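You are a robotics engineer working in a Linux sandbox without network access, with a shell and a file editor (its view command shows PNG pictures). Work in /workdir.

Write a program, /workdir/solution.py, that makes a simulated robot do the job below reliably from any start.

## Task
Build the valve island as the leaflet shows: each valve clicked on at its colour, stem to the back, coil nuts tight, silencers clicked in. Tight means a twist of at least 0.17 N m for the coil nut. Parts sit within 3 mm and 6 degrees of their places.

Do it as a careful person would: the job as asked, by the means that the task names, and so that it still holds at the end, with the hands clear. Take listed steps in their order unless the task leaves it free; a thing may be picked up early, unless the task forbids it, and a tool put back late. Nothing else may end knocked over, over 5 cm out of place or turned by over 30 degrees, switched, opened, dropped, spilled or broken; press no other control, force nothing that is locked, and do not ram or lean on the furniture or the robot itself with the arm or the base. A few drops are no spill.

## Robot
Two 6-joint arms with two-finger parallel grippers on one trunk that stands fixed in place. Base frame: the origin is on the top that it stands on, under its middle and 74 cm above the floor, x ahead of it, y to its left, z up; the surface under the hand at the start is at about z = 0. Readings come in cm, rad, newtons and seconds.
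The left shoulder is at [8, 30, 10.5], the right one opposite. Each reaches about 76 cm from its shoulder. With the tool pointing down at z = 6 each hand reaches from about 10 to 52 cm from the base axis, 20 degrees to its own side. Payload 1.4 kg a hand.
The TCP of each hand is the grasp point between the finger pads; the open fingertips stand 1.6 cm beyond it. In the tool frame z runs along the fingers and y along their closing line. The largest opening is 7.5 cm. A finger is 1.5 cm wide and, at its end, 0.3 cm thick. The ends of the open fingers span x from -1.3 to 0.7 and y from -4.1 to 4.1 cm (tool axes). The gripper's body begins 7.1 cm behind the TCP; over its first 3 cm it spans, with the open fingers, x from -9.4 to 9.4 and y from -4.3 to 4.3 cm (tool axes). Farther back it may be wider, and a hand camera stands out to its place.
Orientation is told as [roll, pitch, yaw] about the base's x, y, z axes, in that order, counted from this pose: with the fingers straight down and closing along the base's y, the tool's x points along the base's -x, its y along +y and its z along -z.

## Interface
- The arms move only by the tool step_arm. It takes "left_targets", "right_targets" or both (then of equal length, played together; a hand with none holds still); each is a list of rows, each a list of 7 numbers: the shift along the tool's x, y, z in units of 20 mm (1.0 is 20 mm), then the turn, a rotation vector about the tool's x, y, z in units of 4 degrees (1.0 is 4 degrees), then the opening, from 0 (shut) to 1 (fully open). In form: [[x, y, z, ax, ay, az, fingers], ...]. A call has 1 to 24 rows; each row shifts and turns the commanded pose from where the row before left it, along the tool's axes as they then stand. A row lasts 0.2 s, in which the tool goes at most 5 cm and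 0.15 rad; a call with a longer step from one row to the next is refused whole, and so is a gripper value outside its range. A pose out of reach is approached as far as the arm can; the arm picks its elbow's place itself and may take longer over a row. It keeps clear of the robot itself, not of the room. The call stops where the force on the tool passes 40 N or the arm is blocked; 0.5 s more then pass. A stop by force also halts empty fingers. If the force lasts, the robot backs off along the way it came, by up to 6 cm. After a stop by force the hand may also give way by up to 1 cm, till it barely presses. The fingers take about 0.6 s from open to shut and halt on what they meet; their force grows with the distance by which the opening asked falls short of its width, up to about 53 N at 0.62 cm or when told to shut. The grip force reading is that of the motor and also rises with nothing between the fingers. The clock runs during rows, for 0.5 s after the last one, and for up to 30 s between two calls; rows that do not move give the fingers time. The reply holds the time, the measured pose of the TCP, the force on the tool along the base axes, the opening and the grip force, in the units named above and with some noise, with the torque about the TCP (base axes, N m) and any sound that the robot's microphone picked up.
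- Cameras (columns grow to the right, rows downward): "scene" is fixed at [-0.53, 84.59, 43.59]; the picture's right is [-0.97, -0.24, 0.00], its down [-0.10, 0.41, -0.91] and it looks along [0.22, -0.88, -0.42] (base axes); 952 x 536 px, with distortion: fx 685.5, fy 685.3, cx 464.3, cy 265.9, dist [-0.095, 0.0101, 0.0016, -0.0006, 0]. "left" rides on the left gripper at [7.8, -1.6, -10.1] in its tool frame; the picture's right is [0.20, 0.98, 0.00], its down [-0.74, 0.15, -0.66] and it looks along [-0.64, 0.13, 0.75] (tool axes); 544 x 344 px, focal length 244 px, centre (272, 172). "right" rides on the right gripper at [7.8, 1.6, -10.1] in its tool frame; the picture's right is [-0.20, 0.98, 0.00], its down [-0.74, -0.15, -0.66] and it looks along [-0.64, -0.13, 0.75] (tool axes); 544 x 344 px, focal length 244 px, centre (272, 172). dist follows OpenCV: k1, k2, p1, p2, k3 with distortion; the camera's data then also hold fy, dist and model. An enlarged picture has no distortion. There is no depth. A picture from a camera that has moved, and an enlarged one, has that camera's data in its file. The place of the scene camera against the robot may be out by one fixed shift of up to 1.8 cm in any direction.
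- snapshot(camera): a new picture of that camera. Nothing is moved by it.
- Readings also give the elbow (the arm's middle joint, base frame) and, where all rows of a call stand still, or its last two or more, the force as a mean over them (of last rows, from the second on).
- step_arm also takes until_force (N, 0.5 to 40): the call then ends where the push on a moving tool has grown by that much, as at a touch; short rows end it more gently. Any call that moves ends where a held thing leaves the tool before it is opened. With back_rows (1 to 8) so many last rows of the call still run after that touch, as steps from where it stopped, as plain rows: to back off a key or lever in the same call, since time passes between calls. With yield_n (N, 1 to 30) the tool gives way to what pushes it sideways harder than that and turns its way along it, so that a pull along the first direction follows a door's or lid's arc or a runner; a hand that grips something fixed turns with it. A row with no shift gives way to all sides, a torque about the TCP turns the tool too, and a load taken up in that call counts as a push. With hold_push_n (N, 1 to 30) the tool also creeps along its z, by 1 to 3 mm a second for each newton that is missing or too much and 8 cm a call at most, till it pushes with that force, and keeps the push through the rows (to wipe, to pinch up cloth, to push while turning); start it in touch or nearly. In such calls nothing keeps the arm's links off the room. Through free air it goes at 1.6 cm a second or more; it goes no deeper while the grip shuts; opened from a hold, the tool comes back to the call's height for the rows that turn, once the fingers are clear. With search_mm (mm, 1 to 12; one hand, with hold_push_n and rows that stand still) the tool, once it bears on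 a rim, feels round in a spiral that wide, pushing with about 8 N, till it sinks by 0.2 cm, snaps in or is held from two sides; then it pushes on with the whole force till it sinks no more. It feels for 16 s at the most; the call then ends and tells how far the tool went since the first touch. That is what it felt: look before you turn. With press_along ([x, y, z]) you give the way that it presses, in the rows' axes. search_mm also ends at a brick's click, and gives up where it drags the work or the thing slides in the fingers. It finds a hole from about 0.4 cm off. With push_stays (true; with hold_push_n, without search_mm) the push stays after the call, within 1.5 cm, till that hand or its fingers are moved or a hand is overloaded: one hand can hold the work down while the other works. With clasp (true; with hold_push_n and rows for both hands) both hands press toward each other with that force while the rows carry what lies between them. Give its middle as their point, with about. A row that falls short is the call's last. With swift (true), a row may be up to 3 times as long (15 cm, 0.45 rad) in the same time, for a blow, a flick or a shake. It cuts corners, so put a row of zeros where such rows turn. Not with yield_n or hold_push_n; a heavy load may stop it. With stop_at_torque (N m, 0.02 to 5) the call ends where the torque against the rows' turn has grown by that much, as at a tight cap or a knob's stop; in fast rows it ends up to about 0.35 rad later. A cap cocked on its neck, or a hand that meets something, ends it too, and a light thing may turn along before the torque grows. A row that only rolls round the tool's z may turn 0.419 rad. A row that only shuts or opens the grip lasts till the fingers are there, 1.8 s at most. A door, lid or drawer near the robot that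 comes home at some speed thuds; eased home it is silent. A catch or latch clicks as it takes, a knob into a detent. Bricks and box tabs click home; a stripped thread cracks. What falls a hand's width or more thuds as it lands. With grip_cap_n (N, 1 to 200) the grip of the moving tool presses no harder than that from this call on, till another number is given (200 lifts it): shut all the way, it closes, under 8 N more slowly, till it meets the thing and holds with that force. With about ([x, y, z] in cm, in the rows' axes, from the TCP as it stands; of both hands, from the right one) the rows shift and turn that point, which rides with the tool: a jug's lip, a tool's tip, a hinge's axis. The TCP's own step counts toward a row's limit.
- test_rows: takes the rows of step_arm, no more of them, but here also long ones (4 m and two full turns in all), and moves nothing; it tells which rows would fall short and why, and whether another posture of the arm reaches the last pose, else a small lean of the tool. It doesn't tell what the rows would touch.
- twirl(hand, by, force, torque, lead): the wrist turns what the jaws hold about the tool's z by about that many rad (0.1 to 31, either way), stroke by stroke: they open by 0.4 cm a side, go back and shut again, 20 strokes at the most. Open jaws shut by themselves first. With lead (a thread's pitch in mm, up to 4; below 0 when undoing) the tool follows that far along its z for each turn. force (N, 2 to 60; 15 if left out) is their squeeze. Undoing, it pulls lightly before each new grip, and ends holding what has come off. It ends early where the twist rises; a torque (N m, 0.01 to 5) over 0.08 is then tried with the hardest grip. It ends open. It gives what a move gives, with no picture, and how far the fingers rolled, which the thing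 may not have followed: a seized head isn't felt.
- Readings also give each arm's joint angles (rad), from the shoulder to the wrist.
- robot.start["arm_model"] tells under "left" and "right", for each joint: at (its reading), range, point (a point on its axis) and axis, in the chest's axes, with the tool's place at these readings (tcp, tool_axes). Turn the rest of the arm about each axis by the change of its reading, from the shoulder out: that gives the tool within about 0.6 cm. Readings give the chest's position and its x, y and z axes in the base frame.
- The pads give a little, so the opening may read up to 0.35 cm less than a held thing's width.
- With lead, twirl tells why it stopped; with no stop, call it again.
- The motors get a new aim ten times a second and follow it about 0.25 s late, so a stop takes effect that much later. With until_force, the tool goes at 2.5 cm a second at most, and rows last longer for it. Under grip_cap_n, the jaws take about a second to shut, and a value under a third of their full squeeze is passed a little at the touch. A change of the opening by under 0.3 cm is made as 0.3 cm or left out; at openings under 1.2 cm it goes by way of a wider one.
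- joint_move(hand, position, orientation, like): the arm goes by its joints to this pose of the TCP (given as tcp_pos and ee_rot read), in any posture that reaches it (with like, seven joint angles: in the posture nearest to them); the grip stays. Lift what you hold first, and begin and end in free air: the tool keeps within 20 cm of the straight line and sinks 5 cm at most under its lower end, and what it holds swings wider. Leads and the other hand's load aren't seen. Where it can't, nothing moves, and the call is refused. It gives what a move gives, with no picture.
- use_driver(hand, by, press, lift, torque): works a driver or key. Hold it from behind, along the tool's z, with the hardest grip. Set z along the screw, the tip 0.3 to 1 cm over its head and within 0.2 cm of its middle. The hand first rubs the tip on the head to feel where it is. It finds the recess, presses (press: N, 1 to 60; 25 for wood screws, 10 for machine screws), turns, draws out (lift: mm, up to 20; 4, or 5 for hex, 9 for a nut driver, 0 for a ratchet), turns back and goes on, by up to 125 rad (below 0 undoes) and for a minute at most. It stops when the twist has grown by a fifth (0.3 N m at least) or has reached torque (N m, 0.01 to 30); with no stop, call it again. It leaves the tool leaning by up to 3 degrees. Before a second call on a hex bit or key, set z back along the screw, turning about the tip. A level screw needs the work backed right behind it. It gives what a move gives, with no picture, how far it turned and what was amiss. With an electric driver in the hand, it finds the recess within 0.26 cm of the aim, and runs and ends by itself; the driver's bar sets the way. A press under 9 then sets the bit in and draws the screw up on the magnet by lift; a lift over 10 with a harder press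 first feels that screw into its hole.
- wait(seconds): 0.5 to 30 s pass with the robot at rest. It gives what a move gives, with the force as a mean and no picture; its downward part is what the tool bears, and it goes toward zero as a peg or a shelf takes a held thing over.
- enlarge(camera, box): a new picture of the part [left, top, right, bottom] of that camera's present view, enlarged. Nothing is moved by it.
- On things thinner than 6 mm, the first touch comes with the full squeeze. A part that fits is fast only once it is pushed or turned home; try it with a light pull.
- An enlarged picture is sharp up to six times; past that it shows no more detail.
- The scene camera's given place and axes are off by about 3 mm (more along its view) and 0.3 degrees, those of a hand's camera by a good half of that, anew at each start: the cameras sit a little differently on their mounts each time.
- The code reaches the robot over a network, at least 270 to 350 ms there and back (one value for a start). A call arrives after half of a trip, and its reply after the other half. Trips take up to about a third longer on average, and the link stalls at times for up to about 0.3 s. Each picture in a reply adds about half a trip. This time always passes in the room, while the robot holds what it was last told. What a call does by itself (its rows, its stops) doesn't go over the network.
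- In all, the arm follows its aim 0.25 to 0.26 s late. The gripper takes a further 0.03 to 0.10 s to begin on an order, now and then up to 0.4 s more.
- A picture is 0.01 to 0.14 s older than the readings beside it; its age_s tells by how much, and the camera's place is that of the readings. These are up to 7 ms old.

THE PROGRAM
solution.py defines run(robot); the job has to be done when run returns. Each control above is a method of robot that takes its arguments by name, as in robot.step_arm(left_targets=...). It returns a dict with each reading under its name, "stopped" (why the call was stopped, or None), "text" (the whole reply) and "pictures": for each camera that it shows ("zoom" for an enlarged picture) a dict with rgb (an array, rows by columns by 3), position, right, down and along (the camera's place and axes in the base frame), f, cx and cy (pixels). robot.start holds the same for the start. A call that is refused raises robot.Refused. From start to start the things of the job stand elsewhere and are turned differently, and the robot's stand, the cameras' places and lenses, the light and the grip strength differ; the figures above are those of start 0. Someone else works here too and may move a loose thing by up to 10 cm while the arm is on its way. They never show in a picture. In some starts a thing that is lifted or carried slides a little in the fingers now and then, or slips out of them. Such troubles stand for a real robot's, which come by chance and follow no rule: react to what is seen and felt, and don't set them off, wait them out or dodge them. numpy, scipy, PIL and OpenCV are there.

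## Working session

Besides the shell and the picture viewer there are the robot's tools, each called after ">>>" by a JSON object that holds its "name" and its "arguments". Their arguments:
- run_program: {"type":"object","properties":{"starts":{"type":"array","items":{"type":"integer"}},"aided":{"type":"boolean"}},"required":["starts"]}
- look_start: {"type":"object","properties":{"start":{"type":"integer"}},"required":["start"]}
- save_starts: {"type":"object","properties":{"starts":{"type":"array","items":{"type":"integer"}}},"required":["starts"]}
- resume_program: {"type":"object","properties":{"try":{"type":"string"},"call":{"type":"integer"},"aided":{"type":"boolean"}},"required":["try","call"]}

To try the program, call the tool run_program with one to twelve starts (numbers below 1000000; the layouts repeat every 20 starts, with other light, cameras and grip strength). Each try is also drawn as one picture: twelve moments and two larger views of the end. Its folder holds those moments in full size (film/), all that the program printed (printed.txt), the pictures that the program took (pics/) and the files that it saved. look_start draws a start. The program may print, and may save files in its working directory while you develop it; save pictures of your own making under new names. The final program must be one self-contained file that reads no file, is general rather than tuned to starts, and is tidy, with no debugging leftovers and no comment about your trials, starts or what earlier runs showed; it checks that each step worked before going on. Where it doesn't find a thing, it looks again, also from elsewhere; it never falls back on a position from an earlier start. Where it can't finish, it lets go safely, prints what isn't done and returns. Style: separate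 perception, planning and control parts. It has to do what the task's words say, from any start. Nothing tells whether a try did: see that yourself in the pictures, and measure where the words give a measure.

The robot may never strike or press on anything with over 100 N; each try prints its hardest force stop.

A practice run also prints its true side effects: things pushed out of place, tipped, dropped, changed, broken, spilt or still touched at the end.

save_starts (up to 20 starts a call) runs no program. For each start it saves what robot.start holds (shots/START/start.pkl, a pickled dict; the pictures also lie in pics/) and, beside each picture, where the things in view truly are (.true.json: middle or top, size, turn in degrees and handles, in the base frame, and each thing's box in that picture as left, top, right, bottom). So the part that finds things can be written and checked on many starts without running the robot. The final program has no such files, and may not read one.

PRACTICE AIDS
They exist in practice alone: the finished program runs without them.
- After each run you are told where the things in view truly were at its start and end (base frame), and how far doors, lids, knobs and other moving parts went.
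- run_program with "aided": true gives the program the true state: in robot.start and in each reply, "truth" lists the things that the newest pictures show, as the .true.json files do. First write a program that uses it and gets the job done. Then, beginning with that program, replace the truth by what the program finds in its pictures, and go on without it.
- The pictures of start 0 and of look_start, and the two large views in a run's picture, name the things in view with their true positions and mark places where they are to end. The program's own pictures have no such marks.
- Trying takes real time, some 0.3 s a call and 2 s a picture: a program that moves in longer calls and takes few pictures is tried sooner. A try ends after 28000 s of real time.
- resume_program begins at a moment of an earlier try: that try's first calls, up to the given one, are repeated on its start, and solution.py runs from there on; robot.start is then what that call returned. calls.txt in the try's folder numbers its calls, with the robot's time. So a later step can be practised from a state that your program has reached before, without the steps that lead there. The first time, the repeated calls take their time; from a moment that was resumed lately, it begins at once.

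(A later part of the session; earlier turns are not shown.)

>>> {"name": "run_program", "arguments": {"starts": [102,106,107,108,109,110,111,112], "aided": true}}

```text
start 102: the program ran to its end; ended at 2845 s after 1223 calls; force stops 0; side effects: none; picture: runs/063_start102/film.png
truly, at the start (base frame, cm): black gasket middle [48.2, 23.8, 1.6], turned -90.0 degrees; solenoid coil middle [25.2, -6.9, 1.4], turned -29.0 degrees; black gasket middle [48.2, 17.8, 1.6], turned -90.0 degrees; solenoid coil middle [35.1, -9.3, 1.4], turned 121.0 degrees; black gasket middle [48.2, 11.8, 1.6], turned -90.0 degrees; solenoid coil middle [36.9, -2.4, 1.4], turned -87.0 degrees; red valve middle [37.6, 11.9, 3.4], turned -87.0 degrees; coil nut middle [32.7, 36.0, 0.7], turned -151.0 degrees; yellow valve middle [39.2, 26.3, 3.4], turned -90.0 degrees; coil nut middle [19.6, 20.4, 0.7], turned 33.0 degrees; blue valve middle [41.6, 19.6, 1.6], turned 62.0 degrees; coil nut middle [28.5, 31.4, 0.7], turned -95.0 degrees; silencer middle [37.6, 3.4, 0.9], turned -90.0 degrees; silencer middle [43.8, 1.6, 0.9], turned -120.0 degrees; air filter leaflet middle [52.6, -39.0, 13.3], turned -90.0 degrees; bowl guard middle [25.7, -37.0, 7.7], turned -90.0 degrees
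truly, at the end (base frame, cm): black gasket middle [29.2, 7.0, 2.8], turned -91.0 degrees; solenoid coil middle [30.2, 18.6, 7.4], turned -91.0 degrees; black gasket middle [29.2, 18.6, 2.8], turned -90.0 degrees; solenoid coil middle [30.2, 7.0, 7.4], turned -90.0 degrees; black gasket middle [29.2, 12.8, 2.8], turned -91.0 degrees; solenoid coil middle [30.2, 12.8, 7.4], turned -92.0 degrees; red valve middle [29.2, 18.6, 6.4], turned -90.0 degrees; coil nut middle [30.2, 18.6, 9.4], turned -129.0 degrees; yellow valve middle [29.2, 12.8, 6.4], turned -91.0 degrees; coil nut middle [30.2, 12.8, 9.5], turned 14.0 degrees; blue valve middle [29.2, 7.0, 6.4], turned -91.0 degrees; coil nut middle [30.2, 7.0, 9.5], turned 45.0 degrees; silencer middle [29.2, 2.0, 3.7], turned -49.0 degrees; silencer middle [29.2, 23.6, 3.7], turned 100.0 degrees; baffle nut middle [25.7, -37.0, 9.4], turned -90.0 degrees; filter bowl middle [25.7, -37.0, 8.2], turned -90.0 degrees
Setback: the coil nut has moved
flipping done
Setback: a coil nut finds no thread, so it must be upside down
Setback: a coil nut finds no thread, so it must be upside down
Setback: the coil nut cannot be mounted from its grip
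Setback: a coil nut finds no thread, so it must be upside down
The valve island is built.

start 106: the program ran to its end; ended at 2729 s after 1211 calls; force stops 0; side effects: none; picture: runs/063_start106/film.png
truly, at the start (base frame, cm): black gasket middle [48.2, 8.8, 1.6], turned -90.0 degrees; solenoid coil middle [20.2, -25.5, 1.4], turned -59.0 degrees; black gasket middle [48.2, 2.8, 1.6], turned -90.0 degrees; solenoid coil middle [31.3, -20.5, 1.4], turned -105.0 degrees; black gasket middle [48.2, -3.2, 1.6], turned -90.0 degrees; solenoid coil middle [38.4, -18.9, 1.4], turned -68.0 degrees; red valve middle [39.7, -6.3, 1.6], turned -64.0 degrees; coil nut middle [13.3, 12.0, 0.7], turned -121.0 degrees; yellow valve middle [39.0, 13.9, 1.6], turned -8.0 degrees; coil nut middle [21.8, 19.5, 0.7], turned 11.0 degrees; blue valve middle [40.8, 4.1, 3.4], turned -100.0 degrees; coil nut middle [41.0, 26.6, 0.7], turned -20.0 degrees; silencer middle [44.1, -19.0, 0.9], turned -86.0 degrees; silencer middle [50.3, -19.1, 0.9], turned -39.0 degrees; valve ball middle [43.7, 36.0, 2.1], turned -90.0 degrees; valve ball middle [43.7, 40.4, 2.1], turned -90.0 degrees
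truly, at the end (base frame, cm): black gasket middle [29.2, 3.6, 2.8], turned -91.0 degrees; solenoid coil middle [30.2, 3.6, 7.4], turned -91.0 degrees; black gasket middle [29.2, -2.2, 2.8], turned -91.0 degrees; solenoid coil middle [30.2, -8.1, 7.4], turned -93.0 degrees; black gasket middle [29.2, -8.0, 2.8], turned -90.0 degrees; solenoid coil middle [30.2, -2.3, 7.4], turned -91.0 degrees; red valve middle [29.2, 3.6, 6.4], turned -91.0 degrees; coil nut middle [30.2, -8.0, 9.5], turned 16.0 degrees; yellow valve middle [29.2, -2.2, 6.4], turned -91.0 degrees; coil nut middle [30.2, -2.2, 9.4], turned -18.0 degrees; blue valve middle [29.2, -8.0, 6.4], turned -91.0 degrees; coil nut middle [30.2, 3.6, 9.4], turned -66.0 degrees; silencer middle [29.2, 8.6, 3.7], turned 83.0 degrees; silencer middle [29.2, -13.0, 3.7], turned -40.0 degrees; baffle nut middle [25.7, -52.0, 9.4], turned -90.0 degrees; filter bowl middle [25.7, -52.0, 8.2], turned -90.0 degrees
flipping done
Setback: a coil nut finds no thread, so it must be upside down
Setback: a coil nut finds no thread, so it must be upside down
Setback: the coil nut has moved
The valve island is built.

start 107: the program ran to its end; ended at 2883 s after 1308 calls; force stops 0; side effects: none; picture: runs/063_start107/film.png
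truly, at the start (base frame, cm): black gasket middle [48.3, 8.4, 1.6], turned -91.0 degrees; solenoid coil middle [16.4, -15.6, 1.4], turned 117.0 degrees; black gasket middle [48.2, 2.8, 1.6], turned -90.0 degrees; black gasket middle [48.2, -3.2, 1.6], turned -90.0 degrees; solenoid coil middle [37.8, -15.8, 1.4], turned 174.0 degrees; red valve middle [38.5, -8.4, 3.4], turned -86.0 degrees; coil nut middle [23.0, 15.9, 0.7], turned 156.0 degrees; yellow valve middle [40.2, 8.0, 1.6], turned -103.0 degrees; coil nut middle [30.0, 18.3, 0.7], turned -36.0 degrees; blue valve middle [37.9, -0.9, 1.6], turned 166.0 degrees; coil nut middle [35.3, 20.2, 0.7], turned -52.0 degrees; silencer middle [42.2, -10.8, 0.9], turned 178.0 degrees; silencer middle [36.5, -23.8, 0.9], turned -10.0 degrees; valve ball middle [43.7, 36.0, 2.1], turned -90.0 degrees; valve ball middle [43.7, 40.4, 2.1], turned -90.0 degrees; red gasket middle [43.7, 45.4, 1.6], turned -90.0 degrees
truly, at the end (base frame, cm): black gasket middle [29.2, -2.2, 2.8], turned -91.0 degrees; solenoid coil middle [30.2, 3.7, 7.4], turned -93.0 degrees; black gasket middle [29.2, 3.6, 2.8], turned -91.0 degrees; solenoid coil middle [30.2, -8.0, 7.4], turned -88.0 degrees; black gasket middle [29.2, -8.0, 2.8], turned -90.0 degrees; solenoid coil middle [30.2, -2.3, 7.4], turned -91.0 degrees; red valve middle [29.2, 3.6, 6.4], turned -91.0 degrees; coil nut middle [30.2, 3.6, 9.5], turned 68.0 degrees; yellow valve middle [29.2, -2.2, 6.4], turned -91.0 degrees; coil nut middle [30.2, -2.2, 9.4], turned -136.0 degrees; blue valve middle [29.2, -8.0, 6.4], turned -91.0 degrees; coil nut middle [30.2, -8.0, 9.5], turned -161.0 degrees; silencer middle [29.2, 8.6, 3.7], turned -128.0 degrees; silencer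 middle [29.2, -13.0, 3.7], turned -75.0 degrees; baffle nut middle [25.7, -52.0, 9.4], turned -90.0 degrees; filter bowl middle [25.7, -52.0, 8.2], turned -90.0 degrees
flipping done
Setback: the yellow valve is not where it was
Setback: a coil nut finds no thread, so it must be upside down
Setback: a coil nut finds no thread, so it must be upside down
The valve island is built.

start 108: the program ran to its end; ended at 2796 s after 1242 calls; force stops 0; side effects: none; picture: runs/063_start108/film.png
truly, at the start (base frame, cm): black gasket middle [48.2, 18.8, 1.6], turned -90.0 degrees; solenoid coil middle [11.5, -7.1, 1.4], turned -133.0 degrees; black gasket middle [48.2, 12.8, 1.6], turned -90.0 degrees; black gasket middle [48.2, 6.8, 1.6], turned -90.0 degrees; solenoid coil middle [36.1, -7.3, 1.4], turned -72.0 degrees; red valve middle [38.9, 7.3, 3.4], turned -117.0 degrees; coil nut middle [22.0, 26.0, 0.7], turned -169.0 degrees; yellow valve middle [38.1, 18.9, 1.6], turned -178.0 degrees; coil nut middle [32.4, 28.7, 0.7], turned 59.0 degrees; blue valve middle [39.2, 13.3, 3.4], turned -90.0 degrees; coil nut middle [41.4, 31.2, 0.7], turned 124.0 degrees; silencer middle [43.9, -0.1, 0.9], turned 70.0 degrees; silencer middle [42.9, -11.7, 0.9], turned 179.0 degrees; new element middle [25.7, -29.0, 1.7], turned -90.0 degrees; baffle nut middle [25.7, -42.0, 9.4], turned -90.0 degrees; air filter leaflet middle [52.6, -44.0, 13.3], turned -90.0 degrees
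truly, at the end (base frame, cm): black gasket middle [29.2, 7.8, 2.8], turned -90.0 degrees; solenoid coil middle [30.2, 13.6, 7.4], turned -91.0 degrees; black gasket middle [29.2, 13.6, 2.8], turned -90.0 degrees; solenoid coil middle [30.2, 1.9, 7.4], turned -91.0 degrees; black gasket middle [29.2, 2.0, 2.8], turned -90.0 degrees; solenoid coil middle [30.2, 7.9, 7.4], turned -91.0 degrees; red valve middle [29.2, 13.6, 6.4], turned -91.0 degrees; coil nut middle [30.2, 7.8, 9.5], turned -25.0 degrees; yellow valve middle [29.2, 7.8, 6.4], turned -90.0 degrees; coil nut middle [30.2, 2.0, 9.4], turned -152.0 degrees; blue valve middle [29.2, 2.0, 6.4], turned -91.0 degrees; coil nut middle [30.2, 13.6, 9.5], turned 138.0 degrees; silencer middle [29.2, 18.6, 3.7], turned 91.0 degrees; silencer middle [29.2, -3.0, 3.7], turned -48.0 degrees; baffle nut middle [25.7, -42.0, 9.4], turned -90.0 degrees; filter bowl middle [25.7, -42.0, 8.2], turned -90.0 degrees
flipping done
Setback: the left arm was stopped: stopped in row 17 (left hand): the held thing left the tool; the commanded pose is now the measured one
Setback: a coil nut finds no thread, so it must be upside down
Setback: a coil nut finds no thread, so it must be upside down
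Setback: the left hand does not get to its place
The valve island is built.

start 109: the program ran to its end; ended at 7679 s after 2834 calls; force stops 0; side effects: none; picture: runs/063_start109/film.png
truly, at the start (base frame, cm): black gasket middle [48.2, 8.8, 1.6], turned -90.0 degrees; black gasket middle [48.2, 2.8, 1.6], turned -90.0 degrees; solenoid coil middle [23.2, -22.2, 1.4], turned -114.0 degrees; black gasket middle [48.2, -3.2, 1.6], turned -90.0 degrees; solenoid coil middle [28.8, -21.6, 1.4], turned -100.0 degrees; red valve middle [40.6, -5.2, 1.6], turned 167.0 degrees; yellow valve middle [38.4, 13.8, 1.6], turned 97.0 degrees; coil nut middle [24.3, 23.6, 0.7], turned -73.0 degrees; blue valve middle [41.5, 3.9, 1.6], turned -55.0 degrees; coil nut middle [40.1, 27.5, 0.7], turned -48.0 degrees; silencer middle [48.2, -9.2, 2.9], turned -90.0 degrees; silencer middle [43.5, -14.8, 0.9], turned -130.0 degrees; valve ball middle [43.7, 36.0, 2.1], turned -90.0 degrees; valve ball middle [43.7, 40.4, 2.1], turned -90.0 degrees; red gasket middle [43.7, 45.4, 1.6], turned -90.0 degrees; new element middle [25.7, -39.0, 1.7], turned -90.0 degrees
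truly, at the end (base frame, cm): black gasket middle [29.2, -2.2, 2.8], turned -91.0 degrees; solenoid coil middle [30.1, 3.7, 7.4], turned -90.0 degrees; black gasket middle [29.2, 3.6, 2.8], turned -90.0 degrees; solenoid coil middle [30.2, -2.2, 7.4], turned -90.0 degrees; black gasket middle [29.2, -8.1, 2.8], turned -90.0 degrees; solenoid coil middle [30.2, -7.9, 7.4], turned -132.0 degrees; red valve middle [29.2, 3.6, 6.4], turned -90.0 degrees; coil nut middle [30.2, -8.0, 9.5], turned -6.0 degrees; yellow valve middle [29.2, -2.2, 6.4], turned -90.0 degrees; blue valve middle [29.2, -8.0, 6.4], turned -90.0 degrees; silencer middle [48.2, -9.2, 2.9], turned -90.0 degrees; silencer middle [43.5, -14.8, 0.9], turned -130.0 degrees; baffle nut middle [25.7, -52.0, 9.4], turned -90.0 degrees; filter bowl middle [25.7, -52.0, 8.2], turned -90.0 degrees; bowl guard middle [25.7, -52.0, 7.7], turned -90.0 degrees; clogged element middle [25.7, -52.0, 6.9], turned -90.0 degrees
Setback: the coil nut is not where it was
flipping done
Setback: the blue valve is not where it was
Setback: a coil nut is not tight
Setback: a coil nut is not tight
Setback: a coil nut is not tight
Setback: a coil nut is not tight
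Setback: a coil nut is not tight
Setback: a coil nut is not tight
Setback: a coil nut is not tight
Setback: a coil nut is not tight
Setback: a coil nut is not tight
Setback: a coil nut is not tight
Setback: a coil nut is not tight
Setback: a coil nut is not tight
Not done: a coil nut is not tight; not mounted: 3 x coil nut; not mounted: 2 x silencer

start 110: the program ran to its end; ended at 2679 s after 1156 calls; force stops 0; side effects: none; picture: runs/063_start110/film.png
truly, at the start (base frame, cm): black gasket middle [43.2, 18.8, 1.6], turned -90.0 degrees; solenoid coil middle [11.4, -9.3, 1.4], turned -30.0 degrees; black gasket middle [43.2, 12.8, 1.6], turned -90.0 degrees; solenoid coil middle [30.1, -11.6, 1.4], turned 71.0 degrees; black gasket middle [43.2, 6.8, 1.6], turned -90.0 degrees; solenoid coil middle [36.2, -5.1, 1.4], turned 145.0 degrees; red valve middle [33.1, 7.1, 1.6], turned 32.0 degrees; coil nut middle [17.2, 10.6, 0.7], turned 7.0 degrees; yellow valve middle [26.0, 27.3, 3.4], turned -64.0 degrees; coil nut middle [36.5, 22.5, 0.7], turned -172.0 degrees; blue valve middle [34.2, 15.8, 3.4], turned -81.0 degrees; coil nut middle [34.6, 29.4, 0.7], turned 117.0 degrees; silencer middle [43.2, 0.8, 2.9], turned -90.0 degrees; silencer middle [37.6, -14.6, 0.9], turned -110.0 degrees; new element middle [20.7, -29.0, 1.7], turned -90.0 degrees; baffle nut middle [20.7, -42.0, 9.4], turned -90.0 degrees
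truly, at the end (base frame, cm): black gasket middle [24.2, 13.6, 2.8], turned -90.0 degrees; solenoid coil middle [25.2, 2.0, 7.4], turned -91.0 degrees; black gasket middle [24.2, 2.0, 2.8], turned -90.0 degrees; solenoid coil middle [25.2, 7.8, 7.4], turned -91.0 degrees; black gasket middle [24.2, 7.8, 2.8], turned -91.0 degrees; solenoid coil middle [25.2, 13.6, 7.4], turned -91.0 degrees; red valve middle [24.2, 13.6, 6.4], turned -91.0 degrees; coil nut middle [25.2, 2.0, 9.4], turned 135.0 degrees; yellow valve middle [24.2, 7.8, 6.4], turned -91.0 degrees; coil nut middle [25.2, 13.6, 9.4], turned 122.0 degrees; blue valve middle [24.2, 2.0, 6.4], turned -91.0 degrees; coil nut middle [25.2, 7.8, 9.4], turned 89.0 degrees; silencer middle [24.2, 18.6, 3.7], turned -140.0 degrees; silencer middle [24.2, -3.0, 3.7], turned -41.0 degrees; baffle nut middle [20.7, -42.0, 9.4], turned -90.0 degrees; filter bowl middle [20.7, -42.0, 8.2], turned -90.0 degrees
flipping done
Setback: the gasket has moved
Setback: a coil nut finds no thread, so it must be upside down
Setback: a coil nut finds no thread, so it must be upside down
The valve island is built.

start 111: the program ran to its end; ended at 2601 s after 1124 calls; force stops 0; side effects: none; picture: runs/063_start111/film.png
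truly, at the start (base frame, cm): black gasket middle [38.2, 8.8, 1.6], turned -90.0 degrees; solenoid coil middle [5.7, -14.1, 1.4], turned 161.0 degrees; black gasket middle [38.2, 2.8, 1.6], turned -90.0 degrees; solenoid coil middle [36.7, -24.1, 1.4], turned 107.0 degrees; black gasket middle [38.2, -3.2, 1.6], turned -90.0 degrees; solenoid coil middle [24.0, -21.1, 1.4], turned -95.0 degrees; red valve middle [30.3, -6.4, 1.6], turned 97.0 degrees; yellow valve middle [29.7, 10.4, 1.6], turned 100.0 degrees; coil nut middle [12.2, 9.9, 0.7], turned 90.0 degrees; blue valve middle [28.9, 1.6, 3.4], turned -73.0 degrees; silencer middle [41.8, -8.0, 0.9], turned -79.0 degrees; silencer middle [33.0, -18.7, 0.9], turned 6.0 degrees; valve ball middle [33.7, 36.0, 2.1], turned -90.0 degrees; valve ball middle [33.7, 40.4, 2.1], turned -90.0 degrees; red gasket middle [33.7, 45.4, 1.6], turned -90.0 degrees; valve island leaflet middle [54.9, -3.1, 13.3], turned -89.0 degrees
truly, at the end (base frame, cm): black gasket middle [19.2, -2.2, 2.8], turned -90.0 degrees; solenoid coil middle [20.2, 3.6, 7.4], turned -92.0 degrees; black gasket middle [19.2, -8.0, 2.8], turned -91.0 degrees; solenoid coil middle [20.2, -2.2, 7.4], turned -91.0 degrees; black gasket middle [19.2, 3.6, 2.8], turned -91.0 degrees; solenoid coil middle [20.2, -8.0, 7.4], turned -91.0 degrees; red valve middle [19.2, 3.6, 6.4], turned -91.0 degrees; coil nut middle [20.2, 3.6, 9.4], turned 86.0 degrees; yellow valve middle [19.2, -2.2, 6.4], turned -91.0 degrees; coil nut middle [20.2, -8.0, 9.4], turned -31.0 degrees; blue valve middle [19.2, -8.0, 6.4], turned -91.0 degrees; coil nut middle [20.2, -2.2, 9.4], turned 33.0 degrees; silencer middle [19.2, -13.0, 3.7], turned -128.0 degrees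; silencer middle [19.2, 8.6, 3.7], turned 21.0 degrees; filter bowl middle [15.7, -52.0, 8.2], turned -90.0 degrees; bowl guard middle [15.7, -52.0, 7.7], turned -90.0 degrees
Setback: the coil nut is not where it was
flipping done
Setback: a coil nut finds no thread, so it must be upside down
The valve island is built.

start 112: the program ran to its end; ended at 2873 s after 1318 calls; force stops 0; side effects: none; picture: runs/063_start112/film.png
truly, at the start (base frame, cm): black gasket middle [48.2, 8.8, 1.6], turned -90.0 degrees; solenoid coil middle [13.7, -13.8, 1.4], turned 102.0 degrees; black gasket middle [48.2, 2.8, 1.6], turned -90.0 degrees; solenoid coil middle [38.4, -16.2, 1.4], turned -39.0 degrees; black gasket middle [48.3, -3.1, 1.6], turned -92.0 degrees; solenoid coil middle [31.9, -21.5, 1.4], turned -108.0 degrees; red valve middle [37.2, -7.8, 1.6], turned -144.0 degrees; yellow valve middle [34.5, 13.2, 3.4], turned -71.0 degrees; coil nut middle [35.7, 21.0, 0.7], turned -80.0 degrees; blue valve middle [38.3, 2.3, 1.6], turned 50.0 degrees; coil nut middle [45.3, 18.5, 0.7], turned -14.0 degrees; silencer middle [48.2, -9.2, 2.9], turned -90.0 degrees; silencer middle [48.2, -14.2, 2.9], turned -90.0 degrees; valve ball middle [43.7, 36.0, 2.1], turned -90.0 degrees; valve ball middle [43.7, 40.4, 2.1], turned -90.0 degrees; red gasket middle [43.7, 45.4, 1.6], turned -90.0 degrees
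truly, at the end (base frame, cm): black gasket middle [29.2, -2.2, 2.8], turned -91.0 degrees; solenoid coil middle [30.2, 3.6, 7.4], turned -91.0 degrees; black gasket middle [29.2, -8.0, 2.8], turned -91.0 degrees; solenoid coil middle [30.2, -8.0, 7.4], turned -91.0 degrees; black gasket middle [29.2, 3.6, 2.8], turned -91.0 degrees; solenoid coil middle [30.2, -2.2, 7.4], turned -91.0 degrees; red valve middle [29.2, 3.6, 6.4], turned -91.0 degrees; coil nut middle [30.2, -8.0, 9.4], turned -116.0 degrees; yellow valve middle [29.2, -2.2, 6.4], turned -91.0 degrees; coil nut middle [30.2, 3.6, 9.5], turned 5.0 degrees; blue valve middle [29.2, -8.0, 6.4], turned -91.0 degrees; coil nut middle [30.2, -2.2, 9.5], turned 155.0 degrees; silencer middle [29.2, 8.6, 3.7], turned -71.0 degrees; silencer middle [29.2, -13.0, 3.7], turned -30.0 degrees; filter bowl middle [25.7, -52.0, 8.2], turned -90.0 degrees; bowl guard middle [25.7, -52.0, 7.7], turned -90.0 degrees
flipping done
Setback: the red valve is not where it was
Setback: a coil nut finds no thread, so it must be upside down
Setback: a coil nut finds no thread, so it must be upside down
Setback: the coil nut cannot be mounted from its grip
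Setback: a coil nut finds no thread, so it must be upside down
Setback: the coil nut cannot be mounted from its grip
Setback: a coil nut finds no thread, so it must be upside down
Setback: the coil nut is not where it was
The valve island is built.
```

```bash
cd /workdir; ls; ls dev | head -100; ls dev/src 2>/dev/null; cat dev/build.sh; wc -l dev/src/* src/* 2>/dev/null
```

```text
__pycache__
dev
layouts.txt
pics
runs
shots
solution.py
src
start0
v
a.py
base.py
build.sh
c1.py
cache.py
d1.py
d5.py
d6.py
e0.py
e1.py
e10.py
e11.py
e12.py
e13.py
e14.py
e15.py
e16.py
e17.py
e18.py
e19.py
e2.py
e20.py
e21.py
e22.py
e3.py
e4.py
e5.py
e6.py
e7.py
e8.py
e9.py
e90.py
e_settle.py
e_stair.py
e_survey.py
ed.py
f1.py
f2.py
f3.py
final_060.py
final_fallback.py
g1.py
g10.py
g11.py
g12.py
g13.py
g14.py
g15.py
g16.py
g17.py
g2.py
g20.py
g21.py
g22.py
g23.py
g24.py
g3.py
g4.py
g5.py
g6.py
g7.py
g8.py
g9.py
h1.py
h10.py
h2.py
h3.py
h4.py
h5.py
h6.py
h7.py
h8.py
h9.py
k1.pkl
k1.py
k2.py
k3.py
lib.py
logp.py
m.sh
m1.py
m2.py
mont.py
n1.py
n10.py
n11.py
n2.py
n3.py
n4.py
n5.py
n6.py
n7.py
n8.py
n9.py
p1.py
p2.py
p3.py
p4.py
plot.py
q1.py
#!/bin/bash
# build.sh: final program.  build.sh extra...: development program with logging and extras
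cd /workdir
if [ $# -eq 0 ]; then cat src/[a-z]_*.py | grep -v '#dev$' > solution.py; else cat src/[a-z]_*.py "$@" > solution.py; fi
python -m py_compile solution.py
   293 src/a_geometry.py
   166 src/b_models.py
   249 src/c_vision.py
   250 src/d_detect.py
   370 src/e_scene.py
   205 src/f_kinematics.py
   476 src/g_planning.py
   215 src/h_control.py
   290 src/i_skills.py
   377 src/j_fitting.py
   114 src/k_job.py
  3005 total
```

```bash
cd /workdir; cp dev/final_060.py solution.py; ls runs/063_start109 | head -30; grep -n -i "started\|tighten\|Setback\|upside\|flip" runs/063_start109/log.txt | cut -c1-200 | head -60
```

```text
calls.txt
f001.jpg
f002.jpg
f003.jpg
f005.jpg
f006.jpg
f007.jpg
f008.jpg
f009.jpg
f010.jpg
f012.jpg
f013.jpg
f014.jpg
f015.jpg
f016.jpg
f017.jpg
f018.jpg
f019.jpg
f020.jpg
f021.jpg
f022.jpg
f023.jpg
f025.jpg
f026.jpg
f027.jpg
f028.jpg
f029.jpg
f031.jpg
f032.jpg
f033.jpg
43:[428 c176 p38] FLIPPING DONE
188:[1253 c627 p107]   started 32 [ 0.06 -0.09  0.75] TRUTH [30.2, -8.1, 10.2] yaw 23.0 tilt 178 err [0.08 0.   0.  ]
262:[1745 c777 p109] tighten right 82 False [0. 0.] 10.567888221301835
379:[2288 c965 p112] tighten right 82 False [0. 0.] 20.881128533656586
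496:[2826 c1151 p115] tighten right 82 False [0. 0.] 31.19436884601135
613:[3366 c1338 p118] tighten right 82 False [0. 0.] 41.507609158366115
730:[3902 c1523 p121] tighten right 82 False [0. 0.] 51.82084947072088
847:[4442 c1709 p124] tighten right 82 False [0. 0.] 62.134089783075645
964:[4983 c1897 p127] tighten right 82 False [0. 0.] 72.44733009543096
1081:[5520 c2083 p130] tighten right 82 False [0. 0.] 82.7605704077864
1198:[6052 c2266 p133] tighten right 82 False [0. 0.] 93.07381072014185
1315:[6593 c2455 p136] tighten right 82 False [0. 0.] 103.3870510324973
1432:[7135 c2644 p139] tighten right 82 False [0. 0.] 113.70029134485274
1549:[7673 c2831 p142] tighten right 82 False [0. 0.] 124.01353165720819
```

```bash
cd /workdir; cat src/j_fitting.py
```

```text
# ======================================================================================
# Control: mounting parts on the manifold, and tightening the nuts
# ======================================================================================

NUDGES = 0.15 * np.array([0 * X, 0 * X, X, -X, Y, -Y])
SEAT_SHIFT, SEAT_TURN, COIL_TURN = 0.22, 4 * DEG, 5.2 * DEG
PLACE_SHIFT, PLACE_TURN = 0.3, 6 * DEG
STRADDLE, WIDE_OF_COIL, WIDE_OF_NUT = 1.8, 4.4, 5.2
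RUNNING_GRIP, TURNING_SPEED = 25, 3.4
THREAD_PITCH, SLID_DOWN, FREE_TURNS, MOST_TURNS, SLACK_STEPS = 0.1, 0.28, 5.3, 10, 40


class TwistGauge:
    """Tells from the wrist's torque, less what it reads while the nut runs free, whether the nut seats and is tight."""

    SEATING, TIGHT = 0.13, 0.32

    def __init__(self):
        self.idle, self.firm, self.patience = [0.1], [0.0, 0.0], 0

    def note(self, reading):
        twist = reading - np.median(self.idle)
        if self.seating:
            self.firm.append(twist)
        elif twist < self.SEATING:
            self.idle.append(reading)
        self.patience = 8 if twist > self.SEATING else max(0, self.patience - 1)

    @property
    def seating(self):
        return self.patience > 0

    @property
    def tight(self):
        return np.mean(sorted(self.firm)[-2:]) > self.TIGHT


class Fitter(Worker):
    """A worker that also mounts parts."""

    def __init__(self, robot):
        super().__init__(robot)
        self.gauges, self.squarings = collections.defaultdict(TwistGauge), collections.Counter()

    def _sighted_shot(self, points):
        """A picture in which the manifold has been sighted, if possible one enlarged round points; or None."""
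        for zoom in (points, None):
            shot = self.shoot(zoom)
            if self.scene.sight_manifold(shot):
                return shot
        return None

    def see_island(self, seat, more=()):
        """Measures the hand against the manifold, from a picture round a seat."""
        shot = self._sighted_shot(np.vstack([moved(seat, CROSS * (4, 7, 3)), *more]))
        if shot is None:
            raise Trouble("the manifold was not seen")
        self.arm.trim_by(shot)
        return shot

    def _see_held_at(self, y):
        part, grip = self.held, self.held.grip
        corners = moved(self.arm.pose @ grip, part.kind.shape.corners)
        self.see_grip(self.see_island(seat_pose(self.scene, part.kind, y), corners))
        if angle_between(grip[:3, 2], part.grip[:3, 2]) > 14 * DEG:
            raise Trouble("the %s has swung in the fingers" % part.kind.name)

    def _goal(self, y, above, nudge=0):
        """The tool's pose that has the held part over its seat."""
        kind = self.held.kind
        return shifted(nearest_tool(kind, seat_pose(self.scene, kind, y, above), self.held.grip, self.arm.pose), nudge)

    def _height(self, y):
        """How far the held part is above its seat."""
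        return (self.arm.pose @ self.held.grip - seat_pose(self.scene, self.held.kind, y))[2, 3]

    def _click(self, tool, point, most):
        """Presses ever harder at a point of the tool. Tells whether a click was heard."""
        for force in np.arange(10, most + 1, 3):
            try:
                self.arm.press(tool, -force * Z, point)
            except Trouble:
                if not self.arm.clicked:
                    raise
            log("   push", force, (self.arm.pose - tool)[:3, 3], self.arm.reply[self.arm.hand + "_ft_force"], self.arm.clicked)  #dev
            if self.arm.clicked or (self.arm.pose - tool)[2, 3] < -0.3:
                break
        return self.arm.clicked

    def _lower(self, y, nudge):
        """Lines the held part up with its pins, stem or hole, and lowers it with a light push."""
        arm, entry = self.arm, self.held.kind.seat.entry
        self._see_held_at(y)
        if self._height(y) < entry:
            self.rise(entry + 0.6 - self._height(y))
        arm.line(self._goal(y, entry + 0.35, nudge), 0.8, rest=1)
        arm.settle(self._goal(y, entry + 0.35, nudge), 0.06, tries=3, worst=0.8)
        self._see_held_at(y)
        log("  over", err(self, arm, seat_pose(self.scene, self.held.kind, y)), truth_of(self.held, arm.pose @ self.held.grip))  #dev
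        arm.settle(self._goal(y, entry + 0.35, nudge), 0.06, tries=4)
        arm.line(self._goal(y, entry - 0.5, nudge), 0.3, free=False)
        arm.press(self._goal(y, entry - 0.5), -4 * Z, self.held.grip[:3, 3])
        log("  entered", err(self, arm, seat_pose(self.scene, self.held.kind, y)), arm.reply[arm.hand + "_ft_force"])  #dev

    def _drive(self, y):
        """Takes a lowered part as far home as its grip can. Tells whether it is on its guides."""
        arm, part, kind = self.arm, self.held, self.held.kind
        if self._height(y) > kind.seat.entry - 0.1:
            return False
        if kind is NUT:
            return self._start_thread(y)
        if kind.seat.push:
            if self._click(self._goal(y, 0), part.grip[:3, 3], 22):
                return True
            self._see_held_at(y)
        for height in (kind.seat.entry - 1.3, 0) if kind is COIL else ():
            if self._height(y) < height + 2.9:
                arm.line(self._goal(y, height), 0.5, free=False)
                arm.press(self._goal(y, height), -3 * Z, part.grip[:3, 3])
        return self._height(y) < kind.seat.caught

    def mount(self, move):
        """Puts the held part on its seat and lets go; a nut is only started on its thread."""
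        arm, part, y, kind = self.arm, self.held, move.place.y, self.held.kind
        self.hover(arm.hand, plan_nut_entry(self.scene, move) if kind is NUT else move.put, move.place.rise)
        arm.clicked = False
        for nudge in NUDGES:
            self._lower(y, nudge)
            if self._drive(y):
                break
            arm.relax()
            self.rise(1)
        else:
            part.needs_regrasp = True
            raise Trouble("the %s does not go on" % kind.name)
        part.home = arm.clicked or not kind.seat.push
        self.release(seat_pose(self.scene, kind, y), rise_over(kind, np.eye(4)) + 0.5, y)

    def secure(self, part):
        """Looks whether a part sits on its seat, presses it down if it is not home, and notes how it is left."""
        for presses_left in (2, 1, 0):
            off = self.inspect(part)
            if off is None:
                self.scene.forget(part, part.middle, True)
                raise Trouble("the %s is not on its seat" % part.kind.name)
            if part.home and np.abs(off[:2]).max() < 0.4 and off[2] < SEAT_SHIFT and np.abs(off[3:]).max() < SEAT_TURN:
                part.firm, part.pose = True, seat_pose(self.scene, part.kind, part.seat)
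                return
            if not presses_left or np.abs(off[:2]).max() > 0.4 or abs(off[5]) > SEAT_TURN:
                break
            self.press_down(part)
        part.seat = None
        part.upset()
        raise Trouble("the %s does not sit well" % part.kind.name)

    def inspect(self, part):
        """A part's small step from its seat, seen from where the hand is or from elsewhere; None if it is not there."""
        seat, off, best = seat_pose(self.scene, part.kind, part.seat), None, FAIR_PART
        for attempt in range(3):
            if attempt:
                self.look_at(moved(seat, part.kind.shape.solids[0].corners), 17)
            shot = self._sighted_shot(moved(seat, CROSS * (4, 7, 4)))
            fit = shot and self.scene.fit_seated(shot, part)
            if fit and fit.quality > best:
                off, best = self.scene.off_seat(shot, part, fit), fit.quality
            if best > GOOD_PART:
                break
        return off

    def review(self):
        """Looks at the parts that show on the island, and more closely at any that seems amiss. Returns the faults."""
        def in_place(part, off):
            if off is not None and part.kind is COIL:
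                return abs(off[5]) < PLACE_TURN
            return off is not None and np.linalg.norm(off[:3]) < PLACE_SHIFT and np.linalg.norm(off[3:]) < PLACE_TURN

        scene = self.scene
        doubtful = [part for part in scene.parts if part.mounted and part.kind is not GASKET]
        for coil in (part for part in doubtful if part.kind is COIL):
            coil.doubt_label()
        front = [(-1.5, y, z) for y in PORTS + STATIONS for z in (5, 9)]
        shot = self.look_at(moved(scene.manifold, front), 22, -X[None])
        for part in list(doubtful) if shot and shot.sighted is not None else ():
            fit = scene.fit_seated(shot, part)
            if fit.quality > GOOD_PART and in_place(part, scene.off_seat(shot, part, fit)):
                doubtful.remove(part)
        return ["a %s does not seem to be in its place" % part.kind.name
                for part in doubtful if not in_place(part, self.inspect(part))]

    def _come_down(self, part, tip, above, opening, yaw_step, turn=0.0):
        """Brings the fingertips to some way above a height on a seated part, which may be turned on its seat.

        Returns the tool's pose for that height and no turn.
        """
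        hand, tool = plan_upright(self.scene, part, tip, opening, yaw_step, turn)
        if hand is None:
            raise Trouble("the %s cannot be reached on its seat" % part.kind.name)
        seat, approach = seat_pose(self.scene, part.kind, part.seat), frame(-above * Z, about(2, -turn))
        self.hover(hand, tool @ approach, rise_over(part.kind, np.eye(4)), opening)
        self.see_island(seat)
        tool = seat_pose(self.scene, part.kind, part.seat) @ inverse(seat) @ tool
        self.arm.line(tool @ approach, 1.0, rest=1)
        self.arm.settle(tool @ approach, 0.1, tries=3)
        return tool

    def press_down(self, part):
        """Presses on the top of a part with the fingertips."""
        kind = part.kind
        top, proud = kind.shape.solids[0].corners[:, 2].max(), part.pose[2, 3] - kind.seat.z
        tool = self._come_down(part, top, proud + 0.5, *((SHUT, 30 * DEG) if kind.round else (STRADDLE, HALF)))
        arm = self.arm
        arm.line(tool, 0.3, free=False)
        if kind.seat.push:
            arm.clicked = False
            self._click(tool, FINGER_TIP * Z, kind.seat.push)
        else:
            arm.press(tool, -5 * Z, FINGER_TIP * Z)
        part.home = True
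        arm.relax()
        self.rise(rise_over(kind, np.eye(4)))

    def _coil_turn(self, coil):
        """How far a coil has turned on its stem. A quarter turn shows by its label alone, so that is read anew."""
        coil.doubt_label()
        self.inspect(coil)
        self.read_label(coil, self.inspect)
        turn = self.scene.step_from_seat(coil)[5]
        coil.pose = seat_pose(self.scene, COIL, coil.seat) @ frame(R=about(2, turn))
        log("coil turn", turn / DEG, coil.label[:4], truth_of(coil))  #dev
        return turn

    def square_up(self, coil, error):
        """Turns back a coil that has crept round its stem by an angle; a large one takes two grips."""
        last = np.sign(error) * QUARTER
        for turn in (error,) if abs(error) < 110 * DEG else (error - last, last):
            tool = self._come_down(coil, 1.6, 0, WIDE_OF_COIL, QUARTER, turn)
            self.arm.fingers(0, FIRM_GRIP)
            self.arm.line(tool, 0.5, rest=1, free=False)
            self.arm.relax()
            self.arm.fingers(WIDE_OF_COIL)
            coil.pose = coil.pose @ frame(R=about(2, -turn))
            self.rise(rise_over(COIL, np.eye(4)))

    def _start_thread(self, y):
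        """Gives the held nut a first stroke, leaning on it lightly. Tells whether it then sits on its stem."""
        arm, nut = self.arm, self.held
        tools = plan_first_stroke(self.scene, arm.hand, y, self._goal(y, self._height(y)))
        arm.relax()
        arm.fingers(0, RUNNING_GRIP)
        arm.follow(arm.posture(frame(-0.25 * Z) @ tools), TURNING_SPEED, free=False)
        self._see_held_at(y)
        off = (inverse(seat_pose(self.scene, NUT, y)) @ arm.pose @ nut.grip)[:3, 3]
        log("  started", len(tools), off, truth_of(nut, arm.pose @ nut.grip))  #dev
        nut.turns, centred = len(tools) * STROKE_STEP / FULL, np.linalg.norm(off[:2]) < 0.6
        if centred and SLID_DOWN < off[2] < NUT.seat.caught or self._holds_against_pull():
            return True
        arm.follow(arm.posture(frame(1.5 * Z) @ tools[::-1]), TURNING_SPEED, free=False)
        if centred and off[2] <= SLID_DOWN:
            nut.grip = nut.grip @ frame(NUT_HEIGHT * Z, about(0, HALF))
            nut.pose = arm.pose @ nut.grip
            nut.upset()
            raise Trouble("a coil nut finds no thread, so it must be upside down")
        return False

    def _holds_against_pull(self):
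        """Tries the held part with a light pull."""
        height = self.arm.pose[2, 3]
        self.rise(1.2)
        return self.arm.pose[2, 3] < height + 0.45

    def _round_nut(self, nut, yaws, lift=0.0):
        """Tool poses for a grip on a nut, at the height to which it has come down."""
        return upright_tools(seat_pose(self.scene, NUT, nut.seat, max(0, nut.proud - 0.1)), NUT_GRIP + lift, yaws)

    def _turn(self, nut, yaws, lift, **options):
        self.arm.follow(self.arm.posture(self._round_nut(nut, yaws, lift)), TURNING_SPEED, **options)

    def _fingertips(self, nut):
        """Where the fingertips are, from the middle of the top of a nut's coil."""
        return moved(inverse(seat_pose(self.scene, NUT, nut.seat)) @ self.arm.pose, FINGER_TIP * Z)

    def _grip_nut(self, nut, yaw, force):
        self.arm.settle(self._round_nut(nut, [yaw])[0], 0.22, tries=8, vertical=1.0, worst=0.32)
        self.arm.fingers(0, force)
        if abs(self.arm.width - 2.25) > 0.35:
            raise Trouble("the nut was not gripped well")

    def _stroke(self, nut, yaws):
        """Grips the nut and turns it clockwise: lightly while it runs, and in small firm steps once it seats.

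        The stroke ends early if the fingertips sink towards the coil. Returns the yaws that were passed.
        """
        arm, gauge, done = self.arm, self.gauges[nut], 1
        self._grip_nut(nut, yaws[0], FIRM_GRIP if gauge.seating else RUNNING_GRIP)
        while done < len(yaws) and not gauge.tight:
            seating = gauge.seating
            step = yaws[done:][:1 if seating else 12 if nut.turns > FREE_TURNS else 46]
            self._turn(nut, step, -0.05, free=False)
            turns = len(step) * STROKE_STEP / FULL
            done, nut.turns, nut.proud = done + len(step), nut.turns + turns, nut.proud - turns * THREAD_PITCH
            gauge.note(arm.twist)
            log("   twist %.2f" % arm.twist, gauge.seating, "%.2f" % nut.turns, "lead %.3f" % (arm.chain.backward(arm.aim) - arm.q)[5], arm.width, self._fingertips(nut))  #dev
            if self._fingertips(nut)[2] < 0.15:
                break
            if gauge.seating != seating:
                arm.fingers(0, FIRM_GRIP if gauge.seating else RUNNING_GRIP)
        if gauge.seating:
            arm.relax()
        arm.fingers(WIDE_OF_NUT)
        return yaws[:done]

    def _measure_nut(self, nut):
        off = self.inspect(nut)
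        if off is None or np.abs(off[:2]).max() > 0.5:
            self.scene.forget(nut, nut.middle, True)
            raise Trouble("a coil nut is not on its stem")
        nut.proud = max(0, off[2])
        nut.pose = seat_pose(self.scene, NUT, nut.seat, nut.proud)

    def _straddle(self, nut, end):
        """Brings open fingers round a nut, at one end of the longest stroke. Returns the stroke's yaws."""
        hand, yaws = plan_strokes(self.scene, nut.seat)
        if len(yaws) < 8:
            raise Trouble("no hand can turn a coil nut")
        self.hover(hand, self._round_nut(nut, yaws)[end], 2.5, WIDE_OF_NUT)
        self.see_island(seat_pose(self.scene, NUT, nut.seat))
        self.arm.line(self._round_nut(nut, yaws, 0.1)[end], 0.8, rest=1)
        return yaws

    def _run_down(self, nut):
        """Turns a nut stroke by stroke until its twist is well over what is asked."""
        yaws, limit = self._straddle(nut, 0), nut.turns + MOST_TURNS
        while True:
            passed = self._stroke(nut, yaws)
            if self.gauges[nut].tight or nut.turns > limit:
                break
            self._turn(nut, passed[::-1], 0.1, rest=1)
        self.rise(2.5)
        log("tighten", self.arm.hand, len(yaws), self.gauges[nut].tight, np.array(self.gauges[nut].firm), nut.turns)  #dev

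    def _slacken(self, nut):
        """Undoes a nut just enough to free its coil, in small steps; gives up if the fingers roll off it."""
        yaws = self._straddle(nut, -1)[::-1][:SLACK_STEPS]
        self._grip_nut(nut, yaws[0], FIRM_GRIP)
        del self.gauges[nut]
        for yaw in yaws[1:]:
            self._turn(nut, [yaw], 0, free=False)
            nut.turns -= STROKE_STEP / FULL
            log("   slack %.2f" % self.arm.twist, "lead %.3f" % (self.arm.chain.backward(self.arm.aim) - self.arm.q)[5], self.arm.width, self._fingertips(nut))  #dev
            if np.linalg.norm(self._fingertips(nut)[:2]) > 0.5:
                break
        self.arm.relax()
        self.arm.fingers(WIDE_OF_NUT)
        self.rise(2.5)

    def tighten(self, nut):
        """Tightens a nut, and checks that it is down and that its coil has stayed square."""
        self._measure_nut(nut)
        if not self.gauges[nut].tight:
            self._run_down(nut)
            self._measure_nut(nut)
        if nut.proud > SEAT_SHIFT and self.gauges[nut].tight:
            self.press_down(nut)
            self._measure_nut(nut)
        if nut.proud > SEAT_SHIFT or not self.gauges[nut].tight:
            del self.gauges[nut]
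            raise Trouble("a coil nut is not tight")
        coil = next(part for part in self.scene.parts if part.kind is COIL and part.seat == nut.seat)
        turn = self._coil_turn(coil)
        if abs(turn) > COIL_TURN and self.squarings[coil] < 3:
            self.squarings[coil] += 1
            self._slacken(nut)
            self.square_up(coil, turn)
            raise Trouble("a coil has turned on its stem")
        nut.firm = True
```

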